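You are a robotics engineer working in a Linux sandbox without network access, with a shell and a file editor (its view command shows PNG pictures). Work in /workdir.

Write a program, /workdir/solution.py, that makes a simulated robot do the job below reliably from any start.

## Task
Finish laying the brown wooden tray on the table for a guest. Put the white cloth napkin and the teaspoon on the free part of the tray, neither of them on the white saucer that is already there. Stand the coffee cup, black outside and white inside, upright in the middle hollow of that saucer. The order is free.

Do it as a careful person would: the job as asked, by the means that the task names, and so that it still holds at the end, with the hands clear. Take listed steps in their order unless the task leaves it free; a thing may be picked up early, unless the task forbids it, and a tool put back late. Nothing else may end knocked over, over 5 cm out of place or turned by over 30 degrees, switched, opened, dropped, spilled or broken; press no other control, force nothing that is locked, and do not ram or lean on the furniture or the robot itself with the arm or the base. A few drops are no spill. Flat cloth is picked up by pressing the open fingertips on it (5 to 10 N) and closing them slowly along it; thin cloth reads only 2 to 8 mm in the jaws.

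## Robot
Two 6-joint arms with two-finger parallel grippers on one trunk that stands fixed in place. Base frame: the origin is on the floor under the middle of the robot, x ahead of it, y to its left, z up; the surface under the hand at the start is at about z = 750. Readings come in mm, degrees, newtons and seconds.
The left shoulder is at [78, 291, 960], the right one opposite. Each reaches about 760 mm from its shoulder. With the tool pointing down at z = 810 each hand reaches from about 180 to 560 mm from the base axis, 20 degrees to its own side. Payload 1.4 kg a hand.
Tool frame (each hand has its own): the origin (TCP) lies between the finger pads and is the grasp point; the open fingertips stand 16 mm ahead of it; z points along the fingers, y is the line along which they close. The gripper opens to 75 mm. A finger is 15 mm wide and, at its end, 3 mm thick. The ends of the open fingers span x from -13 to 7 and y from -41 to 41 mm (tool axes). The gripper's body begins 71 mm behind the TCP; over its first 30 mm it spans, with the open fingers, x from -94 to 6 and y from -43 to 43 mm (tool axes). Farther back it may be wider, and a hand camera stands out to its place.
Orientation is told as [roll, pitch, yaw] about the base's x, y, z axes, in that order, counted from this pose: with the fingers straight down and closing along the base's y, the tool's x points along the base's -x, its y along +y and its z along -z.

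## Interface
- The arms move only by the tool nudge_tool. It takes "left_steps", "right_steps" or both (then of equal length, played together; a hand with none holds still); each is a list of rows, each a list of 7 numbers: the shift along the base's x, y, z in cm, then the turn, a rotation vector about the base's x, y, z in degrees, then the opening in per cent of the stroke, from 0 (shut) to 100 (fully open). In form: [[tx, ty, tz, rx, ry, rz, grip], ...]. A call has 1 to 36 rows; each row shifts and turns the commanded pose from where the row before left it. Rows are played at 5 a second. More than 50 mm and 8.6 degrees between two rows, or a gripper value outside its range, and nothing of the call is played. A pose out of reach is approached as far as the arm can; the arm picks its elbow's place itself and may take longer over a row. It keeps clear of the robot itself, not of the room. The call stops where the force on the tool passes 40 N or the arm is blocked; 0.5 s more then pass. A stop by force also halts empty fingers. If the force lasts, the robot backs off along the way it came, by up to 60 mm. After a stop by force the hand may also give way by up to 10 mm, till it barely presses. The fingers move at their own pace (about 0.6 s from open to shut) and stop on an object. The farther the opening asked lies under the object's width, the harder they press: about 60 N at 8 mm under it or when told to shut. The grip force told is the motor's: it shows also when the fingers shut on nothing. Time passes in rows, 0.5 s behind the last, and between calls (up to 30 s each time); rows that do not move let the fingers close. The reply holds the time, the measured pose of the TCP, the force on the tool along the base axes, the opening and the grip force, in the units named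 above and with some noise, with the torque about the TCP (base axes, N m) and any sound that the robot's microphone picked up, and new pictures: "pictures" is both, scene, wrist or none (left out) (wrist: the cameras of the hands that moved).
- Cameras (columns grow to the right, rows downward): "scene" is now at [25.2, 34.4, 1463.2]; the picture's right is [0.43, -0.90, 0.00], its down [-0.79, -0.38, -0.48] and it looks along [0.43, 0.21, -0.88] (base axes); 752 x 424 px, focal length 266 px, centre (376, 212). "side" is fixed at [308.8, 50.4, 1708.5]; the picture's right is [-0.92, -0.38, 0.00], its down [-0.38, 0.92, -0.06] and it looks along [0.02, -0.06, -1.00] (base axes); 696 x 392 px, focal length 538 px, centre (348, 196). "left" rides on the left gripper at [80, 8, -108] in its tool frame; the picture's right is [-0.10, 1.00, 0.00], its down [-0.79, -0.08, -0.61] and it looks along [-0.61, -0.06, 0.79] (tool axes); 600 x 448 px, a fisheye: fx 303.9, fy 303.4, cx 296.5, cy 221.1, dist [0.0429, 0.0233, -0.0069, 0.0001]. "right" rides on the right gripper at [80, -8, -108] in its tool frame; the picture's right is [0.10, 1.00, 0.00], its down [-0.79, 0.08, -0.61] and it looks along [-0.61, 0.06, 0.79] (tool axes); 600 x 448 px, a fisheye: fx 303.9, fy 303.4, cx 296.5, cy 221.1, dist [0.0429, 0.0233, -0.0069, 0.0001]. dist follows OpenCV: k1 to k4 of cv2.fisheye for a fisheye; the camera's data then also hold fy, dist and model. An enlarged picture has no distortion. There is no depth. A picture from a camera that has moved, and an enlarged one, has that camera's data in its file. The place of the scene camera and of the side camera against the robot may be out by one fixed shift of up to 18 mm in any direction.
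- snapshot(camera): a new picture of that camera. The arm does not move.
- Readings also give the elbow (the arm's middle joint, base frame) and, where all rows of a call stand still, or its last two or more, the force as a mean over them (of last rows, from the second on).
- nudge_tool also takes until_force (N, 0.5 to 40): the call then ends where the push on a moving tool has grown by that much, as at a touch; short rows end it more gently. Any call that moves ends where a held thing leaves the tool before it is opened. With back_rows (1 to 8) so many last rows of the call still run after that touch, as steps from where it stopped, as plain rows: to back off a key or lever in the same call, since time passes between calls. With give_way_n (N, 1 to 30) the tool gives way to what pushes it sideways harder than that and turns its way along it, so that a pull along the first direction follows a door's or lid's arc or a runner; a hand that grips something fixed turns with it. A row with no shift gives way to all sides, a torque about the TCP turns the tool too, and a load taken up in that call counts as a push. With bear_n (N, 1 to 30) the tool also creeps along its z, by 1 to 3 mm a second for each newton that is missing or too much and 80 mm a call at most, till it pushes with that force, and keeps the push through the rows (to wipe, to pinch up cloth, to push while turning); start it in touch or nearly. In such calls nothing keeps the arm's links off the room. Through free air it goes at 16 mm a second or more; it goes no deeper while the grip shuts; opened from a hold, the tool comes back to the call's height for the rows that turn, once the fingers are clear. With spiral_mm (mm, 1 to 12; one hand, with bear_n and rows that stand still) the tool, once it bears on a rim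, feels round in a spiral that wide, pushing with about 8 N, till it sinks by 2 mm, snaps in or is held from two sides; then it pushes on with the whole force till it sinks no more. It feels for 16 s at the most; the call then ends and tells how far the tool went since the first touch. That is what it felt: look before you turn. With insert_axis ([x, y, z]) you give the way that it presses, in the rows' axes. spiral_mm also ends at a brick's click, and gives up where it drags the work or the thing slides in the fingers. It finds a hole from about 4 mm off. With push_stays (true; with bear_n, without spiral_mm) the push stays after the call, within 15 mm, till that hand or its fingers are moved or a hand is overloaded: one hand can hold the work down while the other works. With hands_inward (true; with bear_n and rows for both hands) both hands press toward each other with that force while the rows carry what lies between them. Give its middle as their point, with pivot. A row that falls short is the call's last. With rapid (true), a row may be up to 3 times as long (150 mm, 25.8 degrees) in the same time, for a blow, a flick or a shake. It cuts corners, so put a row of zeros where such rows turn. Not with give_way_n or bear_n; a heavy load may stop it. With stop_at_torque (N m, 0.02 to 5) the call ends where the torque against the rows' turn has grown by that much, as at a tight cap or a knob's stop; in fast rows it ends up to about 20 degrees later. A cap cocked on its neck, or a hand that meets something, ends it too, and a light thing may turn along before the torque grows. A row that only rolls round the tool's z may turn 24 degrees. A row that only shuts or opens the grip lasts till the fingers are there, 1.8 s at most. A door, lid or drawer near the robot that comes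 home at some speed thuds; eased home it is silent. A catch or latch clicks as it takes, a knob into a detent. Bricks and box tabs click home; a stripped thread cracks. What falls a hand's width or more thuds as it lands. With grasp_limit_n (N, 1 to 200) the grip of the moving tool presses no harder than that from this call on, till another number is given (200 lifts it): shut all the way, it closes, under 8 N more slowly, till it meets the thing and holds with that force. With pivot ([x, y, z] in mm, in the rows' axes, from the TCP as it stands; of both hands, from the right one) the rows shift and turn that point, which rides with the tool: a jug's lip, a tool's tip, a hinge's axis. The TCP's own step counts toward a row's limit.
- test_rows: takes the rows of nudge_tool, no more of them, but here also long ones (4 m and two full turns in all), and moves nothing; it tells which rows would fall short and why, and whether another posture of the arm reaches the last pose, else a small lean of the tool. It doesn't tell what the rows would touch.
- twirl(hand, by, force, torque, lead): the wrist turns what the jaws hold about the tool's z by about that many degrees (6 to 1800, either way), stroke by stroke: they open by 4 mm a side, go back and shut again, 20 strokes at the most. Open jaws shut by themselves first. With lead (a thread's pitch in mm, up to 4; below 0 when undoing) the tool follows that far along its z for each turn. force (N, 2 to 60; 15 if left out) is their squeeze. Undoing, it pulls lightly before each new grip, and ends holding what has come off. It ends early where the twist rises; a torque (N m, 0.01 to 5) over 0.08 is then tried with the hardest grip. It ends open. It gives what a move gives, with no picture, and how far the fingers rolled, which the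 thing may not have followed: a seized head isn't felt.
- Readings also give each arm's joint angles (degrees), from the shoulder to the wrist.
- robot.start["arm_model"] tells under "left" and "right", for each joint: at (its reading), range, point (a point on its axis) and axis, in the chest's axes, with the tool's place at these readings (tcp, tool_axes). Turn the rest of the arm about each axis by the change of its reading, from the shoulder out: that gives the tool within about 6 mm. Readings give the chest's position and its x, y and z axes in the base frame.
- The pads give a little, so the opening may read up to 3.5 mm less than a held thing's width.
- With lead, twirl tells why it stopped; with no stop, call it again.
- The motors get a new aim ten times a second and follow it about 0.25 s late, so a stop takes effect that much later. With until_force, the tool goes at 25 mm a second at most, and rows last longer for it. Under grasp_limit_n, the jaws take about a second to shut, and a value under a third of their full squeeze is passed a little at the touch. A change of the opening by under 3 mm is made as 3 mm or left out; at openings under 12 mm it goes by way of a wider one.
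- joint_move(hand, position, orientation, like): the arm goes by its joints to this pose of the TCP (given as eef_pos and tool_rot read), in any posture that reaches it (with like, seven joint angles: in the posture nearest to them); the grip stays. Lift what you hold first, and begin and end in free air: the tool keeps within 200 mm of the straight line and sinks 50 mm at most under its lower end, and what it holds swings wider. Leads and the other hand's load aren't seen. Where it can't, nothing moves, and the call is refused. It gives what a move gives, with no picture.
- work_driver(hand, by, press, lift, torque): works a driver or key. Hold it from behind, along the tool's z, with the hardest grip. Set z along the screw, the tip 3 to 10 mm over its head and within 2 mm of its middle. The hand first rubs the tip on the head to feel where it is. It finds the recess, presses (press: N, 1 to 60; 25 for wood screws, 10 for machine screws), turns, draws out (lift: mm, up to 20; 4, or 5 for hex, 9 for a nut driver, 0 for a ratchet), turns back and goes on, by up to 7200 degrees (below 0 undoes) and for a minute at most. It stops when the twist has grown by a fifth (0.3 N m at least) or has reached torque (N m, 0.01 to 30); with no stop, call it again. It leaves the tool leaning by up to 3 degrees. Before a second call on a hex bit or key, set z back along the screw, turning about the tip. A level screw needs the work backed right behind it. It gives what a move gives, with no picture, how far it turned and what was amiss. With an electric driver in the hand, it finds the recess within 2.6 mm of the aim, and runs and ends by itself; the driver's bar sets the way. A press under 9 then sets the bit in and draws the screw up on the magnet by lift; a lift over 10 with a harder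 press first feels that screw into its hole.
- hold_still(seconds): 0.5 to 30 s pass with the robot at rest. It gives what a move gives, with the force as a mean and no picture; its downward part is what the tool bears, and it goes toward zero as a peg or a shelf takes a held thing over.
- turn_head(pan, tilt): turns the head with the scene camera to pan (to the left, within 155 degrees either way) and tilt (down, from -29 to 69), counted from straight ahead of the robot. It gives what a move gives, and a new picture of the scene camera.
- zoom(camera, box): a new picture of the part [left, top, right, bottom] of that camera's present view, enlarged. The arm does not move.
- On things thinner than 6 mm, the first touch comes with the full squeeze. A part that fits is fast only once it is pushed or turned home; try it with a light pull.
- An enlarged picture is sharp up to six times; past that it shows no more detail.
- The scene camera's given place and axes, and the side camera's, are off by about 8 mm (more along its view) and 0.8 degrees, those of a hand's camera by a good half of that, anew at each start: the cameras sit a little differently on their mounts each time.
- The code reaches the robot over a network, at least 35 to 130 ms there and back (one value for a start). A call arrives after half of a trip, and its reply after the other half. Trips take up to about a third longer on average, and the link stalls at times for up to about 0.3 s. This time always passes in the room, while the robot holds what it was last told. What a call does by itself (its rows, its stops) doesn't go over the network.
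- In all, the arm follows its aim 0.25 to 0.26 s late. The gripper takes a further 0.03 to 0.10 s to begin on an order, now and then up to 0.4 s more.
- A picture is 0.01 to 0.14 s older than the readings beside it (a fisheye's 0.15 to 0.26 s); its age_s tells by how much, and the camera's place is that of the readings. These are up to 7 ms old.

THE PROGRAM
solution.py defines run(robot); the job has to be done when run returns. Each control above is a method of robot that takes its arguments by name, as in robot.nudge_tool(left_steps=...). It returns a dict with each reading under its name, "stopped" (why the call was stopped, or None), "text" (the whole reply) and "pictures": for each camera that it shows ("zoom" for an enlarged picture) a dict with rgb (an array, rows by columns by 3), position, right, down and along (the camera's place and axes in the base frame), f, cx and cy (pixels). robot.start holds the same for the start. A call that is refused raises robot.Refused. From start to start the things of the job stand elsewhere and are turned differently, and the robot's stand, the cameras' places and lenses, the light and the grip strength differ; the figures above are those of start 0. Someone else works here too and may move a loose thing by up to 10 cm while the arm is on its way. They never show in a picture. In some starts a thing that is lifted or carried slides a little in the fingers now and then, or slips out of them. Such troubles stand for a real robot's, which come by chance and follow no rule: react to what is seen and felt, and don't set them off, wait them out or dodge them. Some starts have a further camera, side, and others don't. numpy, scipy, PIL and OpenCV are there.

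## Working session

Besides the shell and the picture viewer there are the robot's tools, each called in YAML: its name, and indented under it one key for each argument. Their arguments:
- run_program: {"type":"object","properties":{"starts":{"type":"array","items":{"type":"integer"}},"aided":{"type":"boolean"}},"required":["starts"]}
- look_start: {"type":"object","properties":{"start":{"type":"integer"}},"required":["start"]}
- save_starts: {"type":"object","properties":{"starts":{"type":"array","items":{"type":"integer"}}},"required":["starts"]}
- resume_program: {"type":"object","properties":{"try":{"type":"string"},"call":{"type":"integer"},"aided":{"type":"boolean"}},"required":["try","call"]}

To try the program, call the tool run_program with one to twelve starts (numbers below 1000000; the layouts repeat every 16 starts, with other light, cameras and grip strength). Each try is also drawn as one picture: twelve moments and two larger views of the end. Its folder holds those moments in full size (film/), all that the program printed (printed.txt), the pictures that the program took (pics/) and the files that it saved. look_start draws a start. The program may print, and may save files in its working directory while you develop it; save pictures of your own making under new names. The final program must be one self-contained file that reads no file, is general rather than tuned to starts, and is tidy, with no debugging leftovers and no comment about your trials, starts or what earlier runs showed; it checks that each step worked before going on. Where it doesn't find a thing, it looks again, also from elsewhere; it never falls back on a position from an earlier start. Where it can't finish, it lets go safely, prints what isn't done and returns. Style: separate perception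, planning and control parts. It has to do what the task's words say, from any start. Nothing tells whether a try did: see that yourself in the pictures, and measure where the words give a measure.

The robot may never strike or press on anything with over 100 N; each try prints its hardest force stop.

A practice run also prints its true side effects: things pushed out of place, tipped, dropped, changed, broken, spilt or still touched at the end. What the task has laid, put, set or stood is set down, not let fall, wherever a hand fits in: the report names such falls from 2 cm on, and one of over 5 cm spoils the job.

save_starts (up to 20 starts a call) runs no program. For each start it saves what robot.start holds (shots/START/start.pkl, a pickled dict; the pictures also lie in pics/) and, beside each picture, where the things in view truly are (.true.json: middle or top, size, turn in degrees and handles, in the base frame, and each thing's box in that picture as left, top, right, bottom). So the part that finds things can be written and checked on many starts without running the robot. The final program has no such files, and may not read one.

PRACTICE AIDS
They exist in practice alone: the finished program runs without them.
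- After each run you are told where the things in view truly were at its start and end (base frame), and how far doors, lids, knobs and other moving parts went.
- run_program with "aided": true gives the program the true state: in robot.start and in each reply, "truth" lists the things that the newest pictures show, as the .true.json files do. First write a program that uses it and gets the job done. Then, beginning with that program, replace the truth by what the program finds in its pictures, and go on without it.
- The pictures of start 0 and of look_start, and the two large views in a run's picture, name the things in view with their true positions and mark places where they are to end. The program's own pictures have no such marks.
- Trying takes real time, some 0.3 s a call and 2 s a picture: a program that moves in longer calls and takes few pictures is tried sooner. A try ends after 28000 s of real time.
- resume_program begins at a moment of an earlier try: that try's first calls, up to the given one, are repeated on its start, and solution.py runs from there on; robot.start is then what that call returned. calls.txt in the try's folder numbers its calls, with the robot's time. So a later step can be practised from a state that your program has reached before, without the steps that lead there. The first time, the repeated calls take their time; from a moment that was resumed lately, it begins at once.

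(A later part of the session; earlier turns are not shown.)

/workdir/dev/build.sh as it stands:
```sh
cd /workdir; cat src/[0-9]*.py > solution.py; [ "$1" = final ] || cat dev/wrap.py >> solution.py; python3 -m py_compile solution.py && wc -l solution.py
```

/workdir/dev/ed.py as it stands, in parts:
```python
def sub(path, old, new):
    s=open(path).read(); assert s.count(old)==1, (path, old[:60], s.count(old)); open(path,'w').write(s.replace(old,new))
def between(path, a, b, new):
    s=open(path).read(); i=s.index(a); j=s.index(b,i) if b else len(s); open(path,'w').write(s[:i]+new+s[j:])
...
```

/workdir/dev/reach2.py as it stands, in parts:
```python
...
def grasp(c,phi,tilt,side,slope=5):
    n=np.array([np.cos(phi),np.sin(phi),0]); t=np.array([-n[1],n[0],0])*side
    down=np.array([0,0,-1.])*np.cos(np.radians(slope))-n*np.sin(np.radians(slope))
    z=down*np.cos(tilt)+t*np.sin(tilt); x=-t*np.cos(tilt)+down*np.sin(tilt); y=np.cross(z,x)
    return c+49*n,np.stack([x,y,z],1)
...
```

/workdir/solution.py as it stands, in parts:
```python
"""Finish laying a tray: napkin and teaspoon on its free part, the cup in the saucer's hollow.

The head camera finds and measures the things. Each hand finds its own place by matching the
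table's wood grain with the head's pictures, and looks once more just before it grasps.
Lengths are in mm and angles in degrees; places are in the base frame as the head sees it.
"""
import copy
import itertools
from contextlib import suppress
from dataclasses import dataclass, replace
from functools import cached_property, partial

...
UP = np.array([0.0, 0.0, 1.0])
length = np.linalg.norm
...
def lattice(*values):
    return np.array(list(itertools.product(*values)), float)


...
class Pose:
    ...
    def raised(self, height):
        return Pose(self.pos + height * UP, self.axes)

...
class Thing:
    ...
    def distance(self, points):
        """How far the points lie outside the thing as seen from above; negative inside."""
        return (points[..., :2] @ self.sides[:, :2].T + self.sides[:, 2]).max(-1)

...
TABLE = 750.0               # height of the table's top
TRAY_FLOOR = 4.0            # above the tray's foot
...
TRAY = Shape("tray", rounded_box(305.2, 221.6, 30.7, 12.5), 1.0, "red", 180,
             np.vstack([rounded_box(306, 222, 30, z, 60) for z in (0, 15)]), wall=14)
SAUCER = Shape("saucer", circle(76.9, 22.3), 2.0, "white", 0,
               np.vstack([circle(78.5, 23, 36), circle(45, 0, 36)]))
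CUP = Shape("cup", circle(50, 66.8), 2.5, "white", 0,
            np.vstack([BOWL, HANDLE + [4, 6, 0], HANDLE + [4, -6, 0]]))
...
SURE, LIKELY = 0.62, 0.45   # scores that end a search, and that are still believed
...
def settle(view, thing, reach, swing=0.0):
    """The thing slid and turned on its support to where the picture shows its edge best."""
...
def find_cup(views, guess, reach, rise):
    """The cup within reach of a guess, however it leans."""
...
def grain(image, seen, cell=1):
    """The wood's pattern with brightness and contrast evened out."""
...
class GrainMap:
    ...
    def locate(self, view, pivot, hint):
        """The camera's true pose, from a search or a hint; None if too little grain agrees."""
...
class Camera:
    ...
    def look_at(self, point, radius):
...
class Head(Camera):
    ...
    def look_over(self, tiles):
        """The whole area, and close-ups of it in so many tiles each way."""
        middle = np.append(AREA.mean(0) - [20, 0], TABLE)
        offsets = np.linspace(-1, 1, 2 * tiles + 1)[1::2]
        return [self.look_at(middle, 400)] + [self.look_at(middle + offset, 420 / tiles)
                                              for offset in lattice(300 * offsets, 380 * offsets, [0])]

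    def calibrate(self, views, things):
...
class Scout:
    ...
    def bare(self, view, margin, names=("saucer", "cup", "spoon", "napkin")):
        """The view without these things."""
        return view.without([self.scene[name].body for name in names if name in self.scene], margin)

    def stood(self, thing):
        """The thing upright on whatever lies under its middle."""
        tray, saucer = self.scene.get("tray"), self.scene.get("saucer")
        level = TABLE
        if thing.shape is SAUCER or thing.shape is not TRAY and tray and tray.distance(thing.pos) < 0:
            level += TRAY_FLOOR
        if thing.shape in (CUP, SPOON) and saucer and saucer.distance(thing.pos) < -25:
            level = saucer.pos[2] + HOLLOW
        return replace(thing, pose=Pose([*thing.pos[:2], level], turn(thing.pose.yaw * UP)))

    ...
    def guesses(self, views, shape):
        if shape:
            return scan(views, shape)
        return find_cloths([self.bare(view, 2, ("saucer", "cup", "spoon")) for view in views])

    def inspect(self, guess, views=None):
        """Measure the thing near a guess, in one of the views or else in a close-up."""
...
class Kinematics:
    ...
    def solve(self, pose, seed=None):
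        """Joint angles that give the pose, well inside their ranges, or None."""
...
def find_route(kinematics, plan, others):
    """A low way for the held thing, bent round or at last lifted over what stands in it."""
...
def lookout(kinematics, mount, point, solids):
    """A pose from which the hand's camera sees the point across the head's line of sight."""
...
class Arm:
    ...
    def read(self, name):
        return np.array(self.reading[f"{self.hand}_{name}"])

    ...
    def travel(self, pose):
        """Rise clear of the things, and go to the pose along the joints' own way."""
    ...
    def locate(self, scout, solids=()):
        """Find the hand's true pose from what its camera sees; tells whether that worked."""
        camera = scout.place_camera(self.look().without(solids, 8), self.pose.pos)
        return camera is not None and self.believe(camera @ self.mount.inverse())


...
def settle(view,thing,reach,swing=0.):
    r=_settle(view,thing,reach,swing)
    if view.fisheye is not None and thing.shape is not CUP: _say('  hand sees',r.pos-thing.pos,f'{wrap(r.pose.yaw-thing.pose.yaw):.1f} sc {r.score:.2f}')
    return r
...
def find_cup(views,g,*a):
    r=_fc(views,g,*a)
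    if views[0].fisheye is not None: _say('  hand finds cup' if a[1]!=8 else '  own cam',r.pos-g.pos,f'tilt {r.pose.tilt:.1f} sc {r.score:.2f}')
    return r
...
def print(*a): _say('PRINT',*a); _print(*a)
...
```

```bash
cd /workdir && cat src/3_planning.py
```

```text
# ======================================================================================
# Planning
# ======================================================================================

ORDER = ("napkin", "spoon", "cup")
HOVER = 105.0               # height above a grasp from which a hand finds its own place
HANGING_CLOTH = lattice(span(55, 15), span(25, 25), [0, 52])    # in the tool's axes
LIFT = {"napkin": 64.0, "spoon": 34.0, "cup": 42.0}
AWKWARD = 85.0              # a plan's cost from which a change of hands is considered


class Kinematics:
    """One arm's joints, from the robot's own model and the error last found in it."""

    def __init__(self, start, hand):
        model = start["arm_model"][hand]
        chest = Pose(start["chest position"], np.transpose(start["chest axes"]))
        self.joints = joints = length(model["axis"], axis=1) > 0.5
        self.rest = np.array(model["at"])[joints]
        self.points = chest.place(np.array(model["point"])[joints])
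        self.axes = np.array(model["axis"])[joints] @ chest.axes.T
        self.axes /= length(self.axes, axis=1, keepdims=True)
        self.tool = chest @ Pose(model["tcp"],
                                 Rotation.from_matrix(np.transpose(model["tool_axes"])).as_matrix())
        self.limits = np.array(model["range"])[joints] + [7, -7]
        self.limits[2, 0] = 38      # a straighter elbow leaves no reach to make up for sagging
        self.base = self.points[0]
        self.shift, self.twist = np.zeros(3), np.eye(3)

    def corrected(self, pose):
        """The tool's true pose when it is read to be at this one."""
        return Pose(pose.pos + self.shift, pose.axes @ self.twist)

    def narrow(self):
        """From now on keep further from the joints' ends, most of all from a straight elbow."""
        self.limits += [2, -2]
        self.limits[2, 0] += 4

    def forward(self, angles):
        """The tool's pose, and each joint's point and axis."""
        link, points, axes = Pose([0, 0, 0]), [], []
        for point, axis, angle in zip(self.points, self.axes, angles - self.rest):
            points.append(link.place(point))
            axes.append(link.axes @ axis)
            link = link.moved(spin=angle * axes[-1], about=points[-1])
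        return self.corrected(link @ self.tool), points + self.shift, np.array(axes)

    def solve(self, pose, seed=None):
        """Joint angles that give the pose, well inside their ranges, or None."""
        swing = bearing(pose.pos - self.base) - bearing(self.tool.pos - self.base)
        angles = np.array([self.rest[0] + wrap(swing) * self.axes[0, 2], 45, 70, 70, 90, 0]
                          if seed is None else seed, float)
        for _ in range(25):
            tool, points, axes = self.forward(angles)
            shift, spin = tool.step_to(pose)
            error = np.r_[shift, 200 * np.radians(spin)]
            if length(error) < 0.5:
                return angles
            rates = np.vstack([np.cross(axes, tool.pos - points).T, 200 * axes.T])
            step = np.degrees(np.linalg.solve(rates.T @ rates + 25 * np.eye(6), rates.T @ error))
            angles, before = np.clip(angles + step * min(1, 30 / abs(step).max()), *self.limits.T), angles
            if abs(angles - before).max() < 0.02:
                break
        return None

    def within_reach(self, pose, seed):
        """The pose, with the wrist leant towards the shoulder as far as reaching it takes."""
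        axis = heading(bearing(pose.pos - self.base) - 90)
        leant = (pose.moved(spin=lean * axis) for lean in range(0, 49, 4))
        return next((trial for trial in leant if self.solve(trial, seed) is not None), pose)

    def solids(self, angles):
        """Convex solids round the forearm and the wrist."""
        elbow, *wrist = self.forward(angles)[1][2:]
        ball = 32 * lattice(*[(-1, 1)] * 3)
        forearm = [elbow, elbow + 45 * UP, wrist[0], wrist[0] + 25 * UP]
        return [np.vstack([ball + point for point in part]) for part in (forearm, wrist)]

    def strain(self, pose, sight=None):
        """A cost for a stretched arm, a twisted wrist, and for hiding a thing from a view."""
        angles = self.solve(pose) if length(pose.pos - self.base) < 740 else None
        if angles is None:
            return np.inf
        cost = 0.7 * max(0, 60 - angles[2]) + 0.2 * max(0, abs(angles[5]) - 70)
        if sight:
            view, thing = sight
            solids = self.solids(angles) + [pose.place(part) for part in gripper_parts(7)]
            shown = view.without(solids, 1).shows(view.project(thing.outline)[None]).mean()
            cost += 120 * (1 - shown) ** 2
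        return cost


@dataclass(frozen=True)
class Plan:
    """How one hand takes a thing to its place. The poses are the tool's."""
    hand: str
    thing: Thing
    goal: Thing
    opening: float
    grasp: Pose
    release: Pose
    cost: float
    route: list = None      # from above the grasp to above the release


def seat_error(cup, saucer):
    return length((cup.pos - saucer.pos)[:2])


def is_laid(scene, name):
    """Whether the scene shows the thing where the task wants it."""
    if not {name, "tray", "saucer"} <= scene.keys():
        return False
    thing, tray, saucer = scene[name], scene["tray"], scene["saucer"]
    if name == "cup":
        return seat_error(thing, saucer) < 5.5 and thing.pose.tilt < 4
    overhang = tray.distance(thing.outline).max()
    return overhang < (5 if name == "napkin" else -6) and saucer.distance(thing.outline).min() > 2


def roomiest(scene, shape, yaw, others):
    """The place on the tray's floor, at this yaw, with most room to its rim and to the others."""
    tray = scene["tray"]
    pose = Pose([0, 0, 0], turn(yaw * UP))
    spots = tray.pose.place(lattice(span(110, 4), span(80, 4), [TRAY_FLOOR]))
    points = spots[:, None] + pose.place(shape.outline[::2])
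    rooms = [-tray.distance(points).max(1) - TRAY.wall + 5,
             scene["saucer"].distance(points).min(1) - 8]
    rooms += [other.distance(points).min(1) for other in others]
    crowding = np.exp(-np.array(rooms) / 6).sum(0)
    return Thing(shape, pose.moved(spots[crowding.argmin()]))


def goals(scene, name):
    """Where the thing may be laid; a napkin's x axis runs along the ridge that the pinch leaves."""
    tray, saucer = scene["tray"], scene["saucer"]
    if name == "cup":
        return [Thing(CUP, Pose(saucer.pos + HOLLOW * UP))]
    if name == "spoon":
        others = [scene["napkin"]] if "napkin" in scene else []
        return [roomiest(scene, SPOON, tray.pose.yaw + flip, others) for flip in (0, 180)]
    away = -np.sign(tray.pose.inverse().place(saucer.pos))
    strip = Thing(SPOON, tray.pose @ Pose([58 * away[0], 66 * away[1], TRAY_FLOOR]))
    spoon = scene["spoon"] if is_laid(scene, "spoon") else strip
    pinched = cloth_shape(rounded_box(NAPKIN_SIDE, 0.85 * NAPKIN_SIDE, 5, 5, 80))
    return [roomiest(scene, pinched, tray.pose.yaw + 90, [spoon])]


def from_above(point, yaw, pitch=0, roll=0):
    """The tool with its fingertips at the point, leaning about its y and its x axis."""
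    axes = turn(yaw * UP) @ turn([roll, 0, 0]) @ turn([0, -pitch, 0]) @ FINGERS_DOWN
    return Pose(point - TIP * axes[:, 2], axes)


def rim_grasp(cup, azimuth, side, lean):
    """The tool astride the cup's wall at this azimuth, leaning along the rim to one side."""
    out, along = heading(azimuth), side * heading(azimuth + 90)
    down = turn(5 * heading(azimuth + 90)) @ -UP
    sine, cosine = np.sin(np.radians(lean)), np.cos(np.radians(lean))
    x, z = down * sine - along * cosine, down * cosine + along * sine
    own = Pose(CUP_WALL * out + (CUP_HEIGHT - 9) * UP, np.column_stack([x, np.cross(z, x), z]))
    return cup.pose @ own


def flat_options(thing, goal):
    """Groups of grasps and releases for the napkin or the spoon, each with its cost.

    Any grasp of a group goes with any release of it.
    """
    if thing.shape is SPOON:
        for along, flip, pitch in itertools.product((-8, 4, -24, -40), (0, 180), (0, 15, 30)):
            start, end = (item.pose.place([along, 0, 0]) for item in (thing, goal))
            grasp = from_above(start, thing.pose.yaw + flip, pitch)
            yield ([(0.5 * abs(along + 8) + 0.6 * pitch + 0.5 * (34 - opening), grasp, opening)
                    for opening in (34, 24, 17)],
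                   [(0.6 * abs(roll), from_above(end, goal.pose.yaw + flip, pitch, roll))
                    for roll in (0, 10, -10, 18, -18, 26, -26, 33, -33)])
        return
    sides = np.ptp(thing.shape.outline[:, :2], axis=0)
    yield ([(pitch + 0.5 * (sides.max() - sides[quarter % 2]),
             from_above(thing.pos, thing.pose.yaw + 90 * quarter, pitch),
             min(STROKE, sides[1 - quarter % 2] - 12))
            for quarter in range(4) for pitch in (0, 15, 30)],
           [(0.7 * pitch + 2 * abs(roll), from_above(goal.pos, goal.pose.yaw + flip, pitch, roll))
            for flip in (0, 180) for pitch in (0, 15, 30) for roll in (0, 10, -10)])


def cup_options(cup, goal):
    """The same for the cup, which is taken by its rim away from the handle."""
    for side, lean in itertools.product((-1, 1), (25, 35, 43, 50, 56)):
        yield ([(lean + max(0, lean - 43) + 0.3 * max(0, 70 - abs(azimuth)),
                 rim_grasp(cup, azimuth, side, lean), 42)
                for azimuth in range(-165, 181, 15) if abs(azimuth) >= 45],
               [(0, rim_grasp(goal, azimuth, side, lean)) for azimuth in range(0, 360, 15)])


def crowding(pose, opening, others):
    """A cost for the gripper's nearness to other things; infinite if it would hit china."""
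    points = pose.place(np.vstack(gripper_parts(opening)))
    cost = 0
    for other in others:
        room = other.clearance(points)
        if room < {CUP: 10, SAUCER: 4}.get(other.shape, -np.inf):
            return np.inf
        cost += 3 * np.clip(8 - room, 0, 16)
    return cost


def find_route(kinematics, plan, others):
    """A low way for the held thing, bent round or at last lifted over what stands in it."""
    name = plan.thing.shape.name
    load = HANGING_CLOTH if name == "napkin" else plan.grasp.inverse().place(plan.thing.body)
    points = np.vstack(gripper_parts(7) + [load])
    across = heading(bearing(plan.release.pos - plan.grasp.pos) + 90)
    for rise, aside in [(0, 0), (0, 70), (0, -70), (8, 0), (0, 150), (0, -150), (20, 0), (55, 0)]:
        start, end = (pose.raised(TABLE + LIFT[name] + rise - thing.pos[2])
                      for pose, thing in ((plan.grasp, plan.thing), (plan.release, plan.goal)))
        shift, spin = start.step_to(end)
        middle = start.moved(shift / 2 + aside * across, spin / 2)
        route = [start] + start.line_to(middle, 14, 4) + middle.line_to(end, 14, 4)
        if any(other.clearance(pose.place(points)) < 7 for pose in route[2:-2] for other in others):
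            continue
        angles = kinematics.solve(start)
        for pose in route[::3] + route[-1:]:
            angles = None if angles is None else kinematics.solve(pose, angles)
        if angles is not None:
            return route
    return None


def cheapest_plan(scene, thing, places, arms, view=None):
    """The cheapest workable plan to one of the places, or None. The view should see the cup."""
    others = [other for name, other in scene.items() if name != thing.shape.name]
    beside = [other for other in others
              if other.shape in (TRAY, CUP) or other.distance(thing.pos) > 0]
    options = cup_options if thing.shape is CUP else flat_options
    plans = []
    for goal in places:
        sight = (view, goal) if view and thing.shape is CUP else None
        for (grasps, releases), (hand, arm) in itertools.product(options(thing, goal), arms.items()):
            starts = [(cost + arm.strain(pose) + crowding(pose, opening, beside), pose, opening)
                      for cost, pose, opening in grasps]
            starts = [start for start in starts if start[0] < np.inf]
            ends = [(cost + arm.strain(pose, sight) + crowding(pose, 30, others), pose)
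                    for cost, pose in releases if starts]
            plans += [Plan(hand, thing, goal, opening, grasp, release,
                           first + last + 0.08 * length(grasp.step_to(release)[1]))
                      for first, grasp, opening in starts for last, release in ends if last < np.inf]
    for plan in sorted(plans, key=lambda plan: plan.cost)[:40]:
        arm = arms[plan.hand]
        if arm.solve(plan.grasp.raised(55)) is not None and (route := find_route(arm, plan, others)):
            return replace(plan, route=route)
    return None


def stopovers(scene, thing, ground, arms):
    """Free places for the thing on ground that is known to be table, handy for both arms."""
    sides = ConvexHull(np.vstack(ground)[:, :2]).equations
    spots = table_points(10, TABLE).reshape(-1, 3)
    spots = spots[np.argsort(np.max([length(spots - arm.base, axis=1) for arm in arms.values()], 0))]
    places = []
    for yaw in range(0, 180, 45) if thing.shape is SPOON else [thing.pose.yaw]:
        pose = Pose([0, 0, 0], turn(yaw * UP))
        points = spots[:, None] + pose.place(thing.shape.outline[::4])
        free = (points[..., :2] @ sides[:, :2].T + sides[:, 2]).max((1, 2)) < 10
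        for name, other in scene.items():
            free &= (other.distance(points).min(1) > 15) | (name == thing.shape.name)
        places += [Thing(thing.shape, pose.moved(spot)) for spot in spots[free][:1]]
    return places


def make_plan(scene, name, ground, arms, view):
    """The next move for the thing, or None: to its place, or to where that gets easier."""
    thing, places = scene[name], goals(scene, name)
    direct = cheapest_plan(scene, thing, places, arms, view)
    if direct and direct.cost < AWKWARD:
        return direct
    first = cheapest_plan(scene, thing, stopovers(scene, thing, ground, arms), arms)
    onward = first and cheapest_plan(scene, first.goal, places, arms, view)
    if onward and (not direct or max(first.cost, onward.cost) < direct.cost - 20):
        return first
    return direct


def lookout(kinematics, mount, point, solids):
    """A pose from which the hand's camera sees the point across the head's line of sight."""
    side = -np.sign(kinematics.base[1])
    sight = np.array([-0.3, 0, 0.954])      # in the tool's axes, past the fingertips
    poses = []
    for yaw, distance in itertools.product((70, 55, 85, 40), (420, 480)):
        axes = from_above(point, side * yaw, 33).axes
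        poses.append(Pose(point - axes @ (distance * sight + mount.pos), axes))
    return min(poses, key=lambda pose: kinematics.strain(pose)
               + max(0, 170 - length(np.vstack(solids) - pose.pos, axis=1).min()))
```

```bash
cd /workdir && cat src/4_control.py
```

```text
# ======================================================================================
# Control
# ======================================================================================

CRUISE = 880.0              # the TCP's least height on the way between jobs
TRIES = 6                   # for each thing
HELD_GAP = (1.2, 14)        # between the fingers when they hold one of the things
RELEASE_GAP = {"napkin": STROKE, "spoon": 22.0, "cup": 42.0}


class Trouble(Exception):
    """A step didn't work. The hand withdraws, and the table is surveyed again."""


class Slip(Trouble):
    """The robot felt the held thing leave the fingers."""


class Arm:
    """One arm. It rests off its command, so each move starts from where it is read to be."""

    def __init__(self, robot, hand):
        self.robot, self.hand = robot, hand
        self.reading = robot.start
        self.kinematics = Kinematics(robot.start, hand)
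        self.command = self.read_pose       # follows the steps that are sent
        self.opening = STROKE
        self.picture = View(robot.start["pictures"][hand])
        self.mount = find_mount(self.picture, self.read_pose, self.gap)

    def read(self, name):
        return np.array(self.reading[f"{self.hand}_{name}"])

    @property
    def read_pose(self):
        rotation = Rotation.from_euler("xyz", self.read("tool_rot"), degrees=True).as_matrix()
        return Pose(self.read("eef_pos"), rotation @ FINGERS_DOWN)

    @property
    def pose(self):
        return self.kinematics.corrected(self.read_pose)

    @property
    def gap(self):
        return float(self.read("finger_gap"))

    @property
    def angles(self):
        return self.read("joint angles")[self.kinematics.joints]

    @property
    def lead(self):
        """How far the command has run ahead of the reading since the mark: a shift and a spin."""
        return np.concatenate(self.read_pose.step_to(self.command))

    def mark(self):
        self.command = self.read_pose

    @property
    def parts(self):
        return [self.pose.place(part) for part in gripper_parts(self.gap)]

    @property
    def camera(self):
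        """The hand's camera, as long as the arm rests where it took its last picture."""
        error = np.concatenate(self.picture.pose.step_to(self.pose @ self.mount))
        return Camera(self.robot, self.hand, self.picture, error)

    def send(self, steps, openings=None, **options):
        """Play steps, each a shift and a spin, with these openings."""
        openings = [self.opening] * len(steps) if openings is None else openings
        rows = [[float(value) for value in (*step[:3] / 10, *step[3:], 100 * opening / STROKE)]
                for step, opening in zip(steps, openings)]
        self.opening = openings[-1]
        for first in range(0, len(rows), 36):
            self.reading = self.robot.nudge_tool(**{f"{self.hand}_steps": rows[first:first + 36]},
                                                 **options)
            if reason := self.reading["stopped"]:
                raise (Slip if "left the tool" in reason else Trouble)(reason)
            if "out of reach" in self.reading["text"]:
                self.kinematics.narrow()
                raise Trouble("the hand's way leads out of its reach")
        for step in steps:
            self.command = self.command.moved(step[:3], step[3:])

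    def grip(self, openings, **options):
        self.send(np.zeros((len(openings), 6)), list(openings), **options)

    def follow(self, waypoints, stride):
        """Lead the tool through the waypoints, by at most a stride a row, and let it come to rest."""
        poses = [self.pose]
        for waypoint in waypoints:
            poses += poses[-1].line_to(waypoint, stride, min(8, 2 + stride / 5))
        steps = [np.concatenate(a.step_to(b)) for a, b in zip(poses, poses[1:])]
        self.send(steps + [np.zeros(6)])

    def reach(self, pose, near=2.0, stride=15):
        """Go to the pose, and push on against friction and sagging till the hand is near it."""
        def miss():
            shift, spin = self.pose.step_to(pose)
            return np.hypot(length(shift), 1.5 * length(spin))

        idle = 0
        for attempt in range(8):
            before = miss()
            if before < near:
                return
            self.follow([pose], stride)
            idle += miss() if attempt and miss() > 0.75 * before else 0
            if idle > 45:
                raise Trouble("the hand doesn't get to its aim")

    def travel(self, pose):
        """Rise clear of the things, and go to the pose along the joints' own way."""
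        kinematics = self.kinematics
        if self.pose.pos[2] < CRUISE - 15:
            above = self.pose.at_height(CRUISE + 10)
            self.follow([kinematics.within_reach(above, self.angles)], 20)
        first, last = self.angles, kinematics.solve(kinematics.within_reach(pose, None))
        if last is None:
            raise Trouble("the hand's aim is out of its reach")
        count = int(np.ceil(max(abs(last - first) / [3, 4, 5, 6, 7, 7]))) + 1
        floor, way = min(CRUISE, pose.pos[2]), []
        for angles in np.linspace(first, last, count)[1:]:
            step = kinematics.forward(angles)[0]
            way.append(kinematics.within_reach(step.at_height(max(floor, step.pos[2])), angles))
        self.follow(way, 40)

    def descend(self, pose, beyond=0.0):
        """Come down on the pose and up to so far beyond it; tells whether the hand met something.

        The joints stick at first, so a short halt counts only after they have begun to slide.
        """
        pressed, sliding = 0, False
        while (height := self.pose.pos[2] - pose.pos[2]) > 1 - beyond:
            step = min(np.clip(height / 2, 5, 14), height + beyond)
            self.follow([pose.raised(height - step)], max(2.5, step / 3))
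            short = self.pose.pos[2] - pose.pos[2] - (height - step)
            sliding = sliding or short < step / 3
            pressed = pressed + short if short > step / 2 else 0
            if pressed > (7 if beyond and sliding and height < 10 else 24):
                return True
        return False

    def park(self):
        """Go out of the head's sight, by the robot's own way if need be."""
        side = np.sign(self.kinematics.base[1])
        rest = from_above([310, 460 * side, 1000], 30 * side, 10)
        try:
            if length(self.pose.pos - rest.pos) > 60:
                self.travel(rest)
        except Trouble:
            self.reading = self.robot.joint_move(hand=self.hand, position=rest.pos.tolist(),
                                                 orientation=[0, -10, 30 * int(side)])

    def look(self):
        """A view from the hand's camera, without the gripper itself."""
        self.grip([self.opening] * 2, pictures="wrist")
        self.picture = View(self.reading["pictures"][self.hand])
        return self.camera.view.without(self.parts[:3], 6)

    def believe(self, pose):
        """Take this as the tool's true pose, unless it is further off than the arm ever is."""
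        shift, spin = self.read_pose.step_to(pose)
        plausible = length(shift) < 50 and length(spin) < 10
        if plausible:
            self.kinematics.shift = shift
            self.kinematics.twist = self.read_pose.axes.T @ pose.axes
        return plausible

    def locate(self, scout, solids=()):
        """Find the hand's true pose from what its camera sees; tells whether that worked."""
        camera = scout.place_camera(self.look().without(solids, 8), self.pose.pos)
        return camera is not None and self.believe(camera @ self.mount.inverse())


class Transfer:
    """Carries out one plan: approach, take, carry, put."""

    def __init__(self, arms, scout, plan):
        self.scout, self.plan = scout, plan
        self.arm, self.watcher = sorted(arms, key=lambda arm: arm.hand != plan.hand)
        self.name = plan.thing.shape.name
        self.grasp = plan.grasp
        self.taken = plan.grasp.inverse() @ plan.thing.pose     # the thing in the tool's axes
        self.held = self.taken      # the same, as last seen
        self.lifted = False

    def run(self):
        try:
            self.approach()
            self.take()
            self.carry()
            if self.name == "cup" and self.scout.scene["saucer"].distance(self.plan.goal.pos) < 0:
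                self.seat_cup()
            else:
                self.put_down()
        except Trouble:
            if self.arm.opening < self.plan.opening / 2:
                self.give_up()
            raise

    @property
    def load(self):
        """The held thing, as far as its place in the fingers is known."""
        return Thing(self.plan.thing.shape, self.arm.pose @ self.held)

    @property
    def droop(self):
        """How much lower the thing hangs in the fingers than when it was taken."""
        return (self.arm.pose @ self.taken).pos[2] - self.load.pos[2]

    def check_hold(self):
        if not HELD_GAP[0] < self.arm.gap < HELD_GAP[1]:
            raise Trouble(f"it isn't in the fingers ({self.arm.gap:.1f} mm between them)")

    def check_slide(self):
        """See with the hand's own camera whether the fingers still reach well over the rim."""
        seen = find_cup([self.arm.look()], self.load, 24, 8)
        if seen.score > SURE:
            self.held = self.arm.pose.inverse() @ seen.pose
            if self.held.inverse().place(TIP * UP)[2] > CUP_HEIGHT - 9:
                raise Trouble("it has slid in the fingers")

    def approach(self):
        """Hover just over the thing, and aim at it as the hand's own camera now sees it."""
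        arm, thing = self.arm, self.plan.thing
        arm.opening = self.plan.opening
        arm.travel(self.grasp.raised(HOVER))
        located = arm.locate(self.scout)
        arm.reach(self.grasp.raised(46 if thing.shape is CUP else 36), near=4)
        view = self.scout.bare(arm.look(), 3, {"cup"} - {self.name})
        reach = 15 if located else 36
        seen = find_cup([view], thing, reach, 6) if thing.shape is CUP else settle(view, thing, reach, 12)
        if seen.score > (LIKELY + 0.1 if thing.shape.exact else LIKELY):
            if length(seen.pos - thing.pos) > (12 if located else 45):
                raise Trouble("it has been moved")
            if thing.shape is CUP:
                standing = Pose([*seen.pos[:2], thing.pos[2]], thing.pose.axes)
                arm.believe(standing @ seen.pose.inverse() @ arm.pose)
                seen = replace(seen, pose=standing)
            self.grasp = seen.pose @ thing.pose.inverse() @ self.grasp
        elif not self.scout.doubted(thing):
            self.scout.doubts.append(thing)
            raise Trouble("the hand doesn't see it where the head did")
        arm.reach(self.grasp.at_height(arm.pose.pos[2] - 6))

    def take(self):
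        arm, opening = self.arm, self.plan.opening
        if self.name == "spoon":
            if not arm.descend(self.grasp, 12) or arm.pose.pos[2] > self.grasp.pos[2] + 16:
                raise Trouble("the fingertips don't find the surface beside it")
        elif arm.descend(self.grasp.raised(8 if self.name == "napkin" else 0)):
            raise Trouble("the fingers meet something on the way down")
        arm.mark()
        if self.name == "napkin":
            with suppress(Slip):    # the fold gives way between the fingers as it forms
                arm.grip([opening] * 3 + list(np.linspace(opening, 0, 20)), bear_n=7)
        else:
            arm.grip(np.arange(opening, 13, -6))
        arm.grip([0, 0])
        self.check_hold()

    def carry(self):
        """Lift the thing and take it along the route, leg by leg, checking the hold."""
        arm, route = self.arm, self.plan.route
        self.lifted = True
        arm.reach(self.grasp.at_height(route[0].pos[2]), near=5, stride=8)
        for leg in np.array_split(route[1:], 1 + len(route) // 11):
            self.check_hold()
            if self.name == "cup":
                self.check_slide()
            arm.follow([pose.raised(self.droop) for pose in leg], 15)
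        arm.reach(route[-1].raised(self.droop), near=5)
        self.check_hold()

    def let_go(self, opening):
        """Open slowly and rise."""
        arm = self.arm
        arm.grip([*np.arange(arm.gap + 3, opening - 3, 4.5), opening, opening])
        arm.follow([arm.pose.raised(50)], 8)

    def give_up(self):
        """Open the fingers; a lifted thing first goes back to where it was taken from."""
        arm = self.arm
        with suppress(Trouble):
            if self.lifted and arm.gap > HELD_GAP[0]:
                route = [pose.raised(self.droop) for pose in self.plan.route]
                nearest = np.argmin([length(pose.pos - arm.pose.pos) for pose in route])
                arm.follow([arm.pose.at_height(route[nearest].pos[2])] + route[nearest::-1], 12)
                arm.descend(self.grasp.raised(self.droop), 16)
        self.let_go(self.plan.opening)

    def put_down(self):
        """Lower the thing till its place bears it."""
        arm, release = self.arm, self.plan.release.raised(self.droop)
        arm.locate(self.scout, [arm.pose.place(HANGING_CLOTH) if self.name == "napkin"
                                else self.load.body])
        arm.reach(release.at_height(arm.pose.pos[2] - 6), near=3)
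        if not arm.descend(release.raised(2), 18):
            raise Trouble("nothing bears it")
        self.check_hold()
        self.let_go(RELEASE_GAP[self.name])

    def seat_cup(self):
        """Steer the cup into the hollow while the head and the other hand's camera watch it."""
        arm, watcher = self.arm, self.watcher
        solids = arm.parts + arm.kinematics.solids(arm.angles)
        watcher.travel(lookout(watcher.kinematics, watcher.mount, self.plan.goal.pos + 45 * UP, solids))
        watcher.locate(self.scout, solids + [self.load.body])
        standing, drift = False, np.zeros(3)
        for _ in range(12):
            seat = self.sight_cup()
            release, (shift, spin) = seat @ self.held.inverse(), self.load.pose.step_to(seat)
            aside, height, tilt = length(shift[:2]), -shift[2], length(spin)
            if standing and aside < 3.5 and height < 2.5:
                break
            if aside < (3.5 if standing else 2) and tilt < 2 and height < 9:
                self.hand_over(release.moved(-drift))
                standing = True
                continue
            if standing:
                drift[:2] -= np.clip(shift[:2], -3, 3)
                arm.reach(arm.pose.raised(8), near=3, stride=4)
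                standing = False
            arm.reach(release.raised(12 if height > 20 else 6), near=1.5, stride=5)
        if not standing:
            self.hand_over(release.moved(-drift))
        self.let_go(RELEASE_GAP["cup"])

    def sight_cup(self):
        """Measure how the cup sits in the fingers; gives the pose it should have in the hollow."""
        arm = self.arm
        self.check_hold()
        solids = arm.parts + arm.kinematics.solids(arm.angles) + self.watcher.parts[:2]
        cup, saucer = self.scout.track_cup(self.load, self.watcher.camera, solids)
        if saucer.score < LIKELY - 0.1:
            raise Trouble("the saucer isn't where it was")
        if cup.score > LIKELY:
            self.held = arm.pose.inverse() @ cup.pose
        return Pose(saucer.pos + HOLLOW * UP, turn(self.load.pose.yaw * UP))

    def hand_over(self, release):
        """Lower the cup and pass its weight to the saucer, so that the arm won't spring."""
        arm = self.arm
        step = np.concatenate(arm.pose.step_to(release)) - arm.lead
        arm.send([step / 12] * 12 + [np.zeros(6)])


class Job:
    """Surveys the table, lays the next thing, and goes on till the survey shows all in place."""

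    def __init__(self, robot):
        self.robot = robot
        self.arms = [Arm(robot, hand) for hand in ("left", "right")]
        self.park()
        self.scout = Scout(robot, self.look_from_hands)

    def park(self):
        for arm in sorted(self.arms, key=lambda arm: arm.pose.pos[2]):
            arm.park()

    def look_from_hands(self):
        views = []
        for arm in self.arms:
            side = np.sign(arm.kinematics.base[1])
            for place, yaw in (([430, 230 * side, 970], 0), ([280, 90 * side, 970], -35 * side)):
                arm.travel(from_above(place, yaw, 10))
                views.append(arm.look())
            arm.park()
        return views

    def next_plan(self, tries):
        scout = self.scout
        arms = {arm.hand: arm.kinematics for arm in self.arms}
        for name in ORDER:
            known = {name, "tray", "saucer"} <= scout.scene.keys()
            if known and tries[name] < TRIES and not is_laid(scout.scene, name):
                if plan := make_plan(scout.scene, name, scout.ground, arms, scout.head.view):
                    return plan
        return None

    def work(self):
        tries = dict.fromkeys(ORDER, 0)
        while plan := self.next_plan(tries):
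            name = plan.thing.shape.name
            tries[name] += 1
            try:
                Transfer(self.arms, self.scout, plan).run()
                self.scout.scene[name] = plan.goal      # where the survey looks first
            except (Trouble, self.robot.Refused) as trouble:
                print(f"The {name}: {trouble}. Looking again.")
            self.park()
            self.scout.survey()

    def report(self):
        scene = self.scout.scene
        for name in Scout.SHAPES:
            if name not in scene:
                print(f"Not done: the {name} can't be found.")
            elif name in ORDER and not is_laid(scene, name):
                print(f"Not done: the {name} isn't in its place.")
        if all(is_laid(scene, name) for name in ORDER):
            print("The tray is laid.")


def run(robot):
    try:
        job = Job(robot)
        job.work()
        job.report()
    except (Trouble, robot.Refused) as trouble:
        print(f"Not done: the tray isn't fully laid, because an arm was stopped ({trouble}).")
```

```bash
cd /workdir && sh dev/build.sh final && awk 'length>100 {print FILENAME": "FNR": "length": "$0}' src/*.py; python3 -m pyflakes solution.py 2>&1 | head; cat dev/ed.py; cat dev/judge.py; cat dev/wrap.py
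```

```text
1518 solution.py
src/2_perception.py: 440: 103:                                               for offset in lattice(300 * offsets, 380 * offsets, [0])]
src/2_perception.py: 489: 102:         if thing.shape is SAUCER or thing.shape is not TRAY and tray and tray.distance(thing.pos) < 0:
src/2_perception.py: 525: 101:             yield (self.inspect(guess, views) for guess in self.guesses(taken[stage], shape)), LIKELY
src/2_perception.py: 560: 101:         return self.grain.locate(self.bare(view, 8), pivot, hint) or (hint if share > 0.75 else None)
src/3_planning.py: 63: 106:             angles, before = np.clip(angles + step * min(1, 30 / abs(step).max()), *self.limits.T), angles
src/3_planning.py: 242: 101:         for (grasps, releases), (hand, arm) in itertools.product(options(thing, goal), arms.items()):
src/3_planning.py: 250: 101:                       for first, grasp, opening in starts for last, release in ends if last < np.inf]
src/3_planning.py: 253: 101:         if arm.solve(plan.grasp.raised(55)) is not None and (route := find_route(arm, plan, others)):
src/3_planning.py: 262: 101:     spots = spots[np.argsort(np.max([length(spots - arm.base, axis=1) for arm in arms.values()], 0))]
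src/4_control.py: 92: 102:         """Lead the tool through the waypoints, by at most a stride a row, and let it come to rest."""
src/4_control.py: 236: 106:         seen = find_cup([view], thing, reach, 6) if thing.shape is CUP else settle(view, thing, reach, 12)
src/4_control.py: 311: 104:         watcher.travel(lookout(watcher.kinematics, watcher.mount, self.plan.goal.pos + 45 * UP, solids))
python3.13: No module named pyflakes
def sub(path, old, new):
    s=open(path).read(); assert s.count(old)==1, (path, old[:60], s.count(old)); open(path,'w').write(s.replace(old,new))
def between(path, a, b, new):
    s=open(path).read(); i=s.index(a); j=s.index(b,i) if b else len(s); open(path,'w').write(s[:i]+new+s[j:])
G,P,L,C='src/1_geometry.py','src/2_perception.py','src/3_planning.py','src/4_control.py'
# judge.py RUN... : end state from the truth in an aided dev log
import sys,pickle,numpy as np
for run in sys.argv[1:]:
    L=pickle.load(open(run+'/log.pkl','rb')); T={}; F={}
    for n,k,r in L:
        for t in r.get('truth',[]) or []:
            key=t['name']+('T' if 'top' in t and t['name']=='saucer' else ''); T[key]=t; F.setdefault(key,t)
    c=T['coffee cup']; a=np.radians(c['yaw']); off=np.array(c['centre'][:2])-14.5*np.array([np.cos(a),np.sin(a)])-T['saucerT']['top'][:2]
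    mv=lambda k:np.linalg.norm(np.subtract(T[k]['top'],F[k]['top']))
    pr=[l.split('PRINT ')[1][:46] for l in open(run+'/notes.txt') if 'PRINT' in l and 'is laid' not in l]
    print(run[5:],f"calls {len(L)} cup off {np.linalg.norm(off):.1f} z {c['centre'][2]:.0f} tilt {c['tilt']} spoon z {T['teaspoon']['centre'][2]:.0f} tray mv {mv('tray'):.0f} saucer mv {mv('saucerT'):.0f}",pr)


# ---------------- development wrapper (not part of the final program)
import pickle as _pk, time as _tm, traceback as _tb
np.set_printoptions(precision=1,suppress=True,linewidth=200)
_LOG=[]; _NOTE=[]; _T={}
def _say(*a): _NOTE.append(f'[{len(_LOG)}] '+' '.join(str(x) for x in a))
class _Rob:
    def __init__(s,r): s._r=r; s.start=r.start; s.Refused=r.Refused; _LOG.append(('start',{},r.start))
    def __getattr__(s,n):
        def f(**k):
            r=getattr(s._r,n)(**k); _LOG.append((n,k,r))
            for t in r.get('truth',[]) or []: _T[t['name']+('T' if 'top' in t and t['name']=='saucer' else '')]=t
            return r
        return f
def _hook(cls,name,after):
    old=getattr(cls,name)
    def new(s,*a,**k):
        r=old(s,*a,**k); after(s,r,*a,**k); return r
    setattr(cls,name,new)
def _th(t): return f'{t.shape.name} {t.pos} yaw {t.pose.yaw:.0f} tilt {t.pose.tilt:.1f} sc {t.score:.2f}'
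def _tr(name):
    t=_T.get({'cup':'coffee cup','spoon':'teaspoon','napkin':'cloth napkin'}[name]); 
    if not t: return ''
    if name=='cup': return f"TRUE rel {np.array(t['centre'][:2])-14.5*heading(t['yaw'])[:2]-_T['saucerT']['top'][:2]} tilt {t['tilt']} z {np.mean(t['foot_top_z'])-795.5}"
    return f"TRUE {t['centre']} {t.get('yaw')}"
_hook(Scout,'survey',lambda s,r,*a:_say('SURVEY',' | '.join(_th(t) for t in s.scene.values()),[n for n in ORDER if is_laid(s.scene,n)]))
_hook(Head,'calibrate',lambda s,r,*a:_say('head',s.error))
_hook(Scout,'track_cup',lambda s,r,g,*a:_say('  track rel',r[0].pos-r[1].pos-7*UP,f'tilt {r[0].pose.tilt:.1f} sc {r[0].score:.2f}/{r[1].score:.2f} guess',g.pos-r[1].pos-7*UP,_tr('cup')))
_hook(Transfer,'hand_over',lambda s,r,p:_say('  handed over',s.arm.pose.pos-p.pos,s.arm.pose.step_to(p)[1]))
_hook(Arm,'locate',lambda s,r,*a:_say('  locate',s.hand,r,s.kinematics.shift,Pose([0,0,0]).step_to(Pose([0,0,0],s.kinematics.twist))[1]))
_hook(Arm,'descend',lambda s,r,p,*a:_say('  descend',r,s.pose.pos-p.pos,s.pose.step_to(p)[1],'lead',s.lead,'F',s.read('contact_force')))
_hook(Arm,'reach',lambda s,r,p,**k:_say('  reach',s.pose.pos-p.pos,s.pose.step_to(p)[1],'lead',s.lead))
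_hook(Transfer,'approach',lambda s,r:_say(' approached, shift',s.plan.grasp.step_to(s.grasp)))
_hook(Transfer,'take',lambda s,r:_say(' took gap',s.arm.gap,'F',s.arm.read('grip_force')))
_cs=Transfer.check_slide
def _check_slide(s):
    try: _cs(s)
    finally: _say(f'  slide: depth {CUP_HEIGHT-s.held.inverse().place(TIP*UP)[2]:.1f} droop {s.droop:.1f} foot {s.load.pos[2]-761:.1f} tilt {s.load.pose.tilt:.1f} gap',s.arm.gap,_tr('cup'))
Transfer.check_slide=_check_slide
_hook(Transfer,'carry',lambda s,r:_say(' carried gap',s.arm.gap))
_hook(Transfer,'let_go',lambda s,r,o:_say(' let go; goal',s.plan.goal.pos))
_hook(Job,'next_plan',lambda s,p,t:p and _say('PLAN',p.thing.shape.name,p.hand,f'cost {p.cost:.0f} open {p.opening:.0f} tilt {p.grasp.tilt:.0f}/{p.release.tilt:.0f} route {len(p.route)} z {p.route[0].pos[2]:.0f}'))
_settle=settle
def settle(view,thing,reach,swing=0.):
    r=_settle(view,thing,reach,swing)
    if view.fisheye is not None and thing.shape is not CUP: _say('  hand sees',r.pos-thing.pos,f'{wrap(r.pose.yaw-thing.pose.yaw):.1f} sc {r.score:.2f}')
    return r
_fc=find_cup
def find_cup(views,g,*a):
    r=_fc(views,g,*a)
    if views[0].fisheye is not None: _say('  hand finds cup' if a[1]!=8 else '  own cam',r.pos-g.pos,f'tilt {r.pose.tilt:.1f} sc {r.score:.2f}')
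    return r
_print=print
def print(*a): _say('PRINT',*a); _print(*a)
_run=run
def run(robot):
    t=_tm.process_time()
    try: _run(_Rob(robot))
    except Exception: _say(_tb.format_exc()); raise
    finally:
        _say('cpu',round(_tm.process_time()-t)); open('notes.txt','w').write('\n'.join(_NOTE)+'\n')
        _pk.dump(_LOG,open('log.pkl','wb'))
```

```bash
cd /workdir && cp -r src src_v3 && cat > /tmp/e.py <<'EOF'
exec(open('dev/ed.py').read())
between(G,'"""Finish laying','import copy','''"""Finish laying a tray: napkin and teaspoon on its free part, the cup in the saucer's hollow.

The head camera finds and measures the things. Each hand finds its own place by matching the
table's wood grain with the head's pictures, and looks once more just before it grasps. A thing
that no arm can bring to its place alone is set down on the table, where the other arm takes it.
The cup is held by its rim; the head and the idle hand's camera steer it into the hollow.
After every move the table is surveyed anew, and what isn't in its place is laid again.

Lengths are in mm and angles in degrees; places are in the base frame as the head sees it.
"""
''')
sub(P,'''        return [self.look_at(middle, 400)] + [self.look_at(middle + offset, 420 / tiles)
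                                              for offset in lattice(300 * offsets, 380 * offsets, [0])]
''','''        spots = middle + lattice(300 * offsets, 380 * offsets, [0])
        return [self.look_at(middle, 400)] + [self.look_at(spot, 420 / tiles) for spot in spots]
''')
sub(P,'''        level = TABLE
        if thing.shape is SAUCER or thing.shape is not TRAY and tray and tray.distance(thing.pos) < 0:
            level += TRAY_FLOOR
''','''        on_tray = tray and thing.shape is not TRAY and tray.distance(thing.pos) < 0
        level = TABLE + TRAY_FLOOR if on_tray or thing.shape is SAUCER else TABLE
''')
sub(P,'''            yield (self.inspect(guess, views) for guess in self.guesses(taken[stage], shape)), LIKELY
''','''            guesses = self.guesses(taken[stage], shape)
            yield (self.inspect(guess, views) for guess in guesses), LIKELY
''')
sub(P,'''        return self.grain.locate(self.bare(view, 8), pivot, hint) or (hint if share > 0.75 else None)
''','''        by_grain = self.grain.locate(self.bare(view, 8), pivot, hint)
        return by_grain or (hint if share > 0.75 else None)
''')
sub(L,'''            angles, before = np.clip(angles + step * min(1, 30 / abs(step).max()), *self.limits.T), angles
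''','''            before = angles
            angles = np.clip(angles + step * min(1, 30 / abs(step).max()), *self.limits.T)
''')
sub(L,'''        for (grasps, releases), (hand, arm) in itertools.product(options(thing, goal), arms.items()):
''','''        for (grasps, releases), hand in itertools.product(options(thing, goal), arms):
            arm = arms[hand]
''')
sub(L,'''                      for first, grasp, opening in starts for last, release in ends if last < np.inf]
''','''                      for first, grasp, opening in starts
                      for last, release in ends if last < np.inf]
''')
sub(L,'''        if arm.solve(plan.grasp.raised(55)) is not None and (route := find_route(arm, plan, others)):
            return replace(plan, route=route)
''','''        can_hover = arm.solve(plan.grasp.raised(55)) is not None
        if can_hover and (route := find_route(arm, plan, others)):
            return replace(plan, route=route)
''')
sub(L,'''    spots = spots[np.argsort(np.max([length(spots - arm.base, axis=1) for arm in arms.values()], 0))]
''','''    stretch = np.max([length(spots - arm.base, axis=1) for arm in arms.values()], axis=0)
    spots = spots[np.argsort(stretch)]
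''')
sub(C,'''"""Lead the tool through the waypoints, by at most a stride a row, and let it come to rest."""''','''"""Lead the tool through the waypoints, at most a stride a row, and let it come to rest."""''')
sub(C,'''        seen = find_cup([view], thing, reach, 6) if thing.shape is CUP else settle(view, thing, reach, 12)
''','''        if thing.shape is CUP:
            seen = find_cup([view], thing, reach, 6)
        else:
            seen = settle(view, thing, reach, 12)
''')
sub(C,'''        watcher.travel(lookout(watcher.kinematics, watcher.mount, self.plan.goal.pos + 45 * UP, solids))
''','''        watched = self.plan.goal.pos + 45 * UP
        watcher.travel(lookout(watcher.kinematics, watcher.mount, watched, solids))
''')
EOF
python3 /tmp/e.py && sh dev/build.sh final && awk 'length>100 {print FILENAME": "FNR": "length": "$0}' src/*.py
cat > /tmp/unused.py <<'EOF'
import ast,re,collections
s=open('/workdir/solution.py').read(); t=ast.parse(s)
names=set()
for n in ast.walk(t):
    if isinstance(n,(ast.FunctionDef,ast.ClassDef)): names.add(n.name)
    if isinstance(n,(ast.Import,ast.ImportFrom)):
        for a in n.names: names.add(a.asname or a.name)
    if isinstance(n,ast.Name) and isinstance(n.ctx,ast.Store): names.add(n.id)
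    if isinstance(n,ast.Attribute) and isinstance(n.ctx,ast.Store): names.add(n.attr)
use=collections.Counter()
for n in ast.walk(t):
    if isinstance(n,ast.Name) and isinstance(n.ctx,ast.Load): use[n.id]+=1
    if isinstance(n,ast.Attribute) and isinstance(n.ctx,ast.Load): use[n.attr]+=1
print([n for n in names if not use[n]])
for f in ast.walk(t):
    if isinstance(f,ast.FunctionDef):
        st={n.id for n in ast.walk(f) if isinstance(n,ast.Name) and isinstance(n.ctx,ast.Store)}|{a.arg for a in f.args.args}
        ld={n.id for n in ast.walk(f) if isinstance(n,ast.Name) and isinstance(n.ctx,ast.Load)}
        if st-ld-{'_','self'}: print(f.name,st-ld)
EOF
python3 /tmp/unused.py
```

```text
1532 solution.py
['__matmul__', '_']
```

```bash
cd /workdir && ls runs | tail -14; grep -E "SURVEY|PLAN|PRINT|let go|took" runs/020_start46/notes.txt | cut -c1-330
```

```text
019_start29
019_start41
020_start18
020_start19
020_start20
020_start21
020_start22
020_start23
020_start24
020_start28
020_start32
020_start33
020_start45
020_start46
[14] SURVEY tray [ 550.  -122.7  750. ] yaw 47 tilt 0.0 sc 0.78 | saucer [605.8 -90.8 754. ] yaw 0 tilt 0.0 sc 0.99 | cup [532.6 155.4 749.9] yaw 24 tilt 0.7 sc 1.00 | spoon [467.5  70.2 750. ] yaw -44 tilt 0.0 sc 0.95 | napkin [387.7 -41.9 750. ] yaw 45 tilt 0.0 sc 0.94 []
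[14] PLAN napkin right cost 4 open 75 tilt 0/0 route 17 z 830
[31]  took gap 6.3 F 33.7
[48]  let go; goal [ 514.  -202.1  754. ]
[55] SURVEY tray [ 550.  -122.7  750. ] yaw 47 tilt 0.0 sc 0.79 | saucer [605.8 -90.8 754. ] yaw 0 tilt 0.0 sc 0.99 | cup [532.6 155.5 749.9] yaw 24 tilt 0.7 sc 1.00 | spoon [467.5  70.2 750. ] yaw -44 tilt 0.0 sc 0.95 | napkin [ 517.5 -201.2  754. ] yaw 45 tilt 0.0 sc 0.93 []
[55] PLAN napkin right cost 9 open 75 tilt 0/0 route 3 z 830
[72]  took gap 4.1 F 53.8
[88]  let go; goal [ 514.1 -202.1  754. ]
[95] SURVEY tray [ 550.  -122.7  750. ] yaw 47 tilt 0.0 sc 0.79 | saucer [605.8 -90.8 754. ] yaw 0 tilt 0.0 sc 0.99 | cup [532.6 155.5 749.9] yaw 24 tilt 0.7 sc 1.00 | spoon [467.5  70.2 750. ] yaw -44 tilt 0.0 sc 0.94 | napkin [ 512.4 -203.4  754. ] yaw 49 tilt 0.0 sc 0.92 ['napkin']
[95] PLAN spoon left cost 48 open 34 tilt 0/18 route 25 z 800
[108]  took gap 6.3 F 53.8
[127]  let go; goal [ 457.2 -116.6  754. ]
[134] SURVEY tray [ 547.3 -121.1  750. ] yaw 46 tilt 0.0 sc 0.79 | saucer [603.3 -90.  754. ] yaw 0 tilt 0.0 sc 0.99 | cup [532.6 155.4 749.9] yaw 24 tilt 0.7 sc 1.00 | spoon [ 449.9 -107.4  754. ] yaw -129 tilt 0.0 sc 0.89 | napkin [ 509.8 -202.3  754. ] yaw 45 tilt 0.0 sc 0.92 ['napkin', 'spoon']
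[134] PLAN cup right cost 60 open 42 tilt 43/43 route 21 z 852
[150]  took gap 7.8 F 54.0
[176]  let go; goal [603.3 -90.  761. ]
[184] SURVEY tray [ 547.3 -121.1  750. ] yaw 46 tilt 0.0 sc 0.64 | saucer [603.6 -90.  754. ] yaw 0 tilt 0.0 sc 0.72 | cup [601.5 -90.  760.9] yaw 52 tilt 0.7 sc 0.90 | spoon [ 450.5 -106.8  754. ] yaw -129 tilt 0.0 sc 0.89 | napkin [ 509.  -201.5  754. ] yaw 45 tilt 0.0 sc 0.92 ['napkin', 'spoon', 'cup']
[184] PRINT The tray is laid.
```

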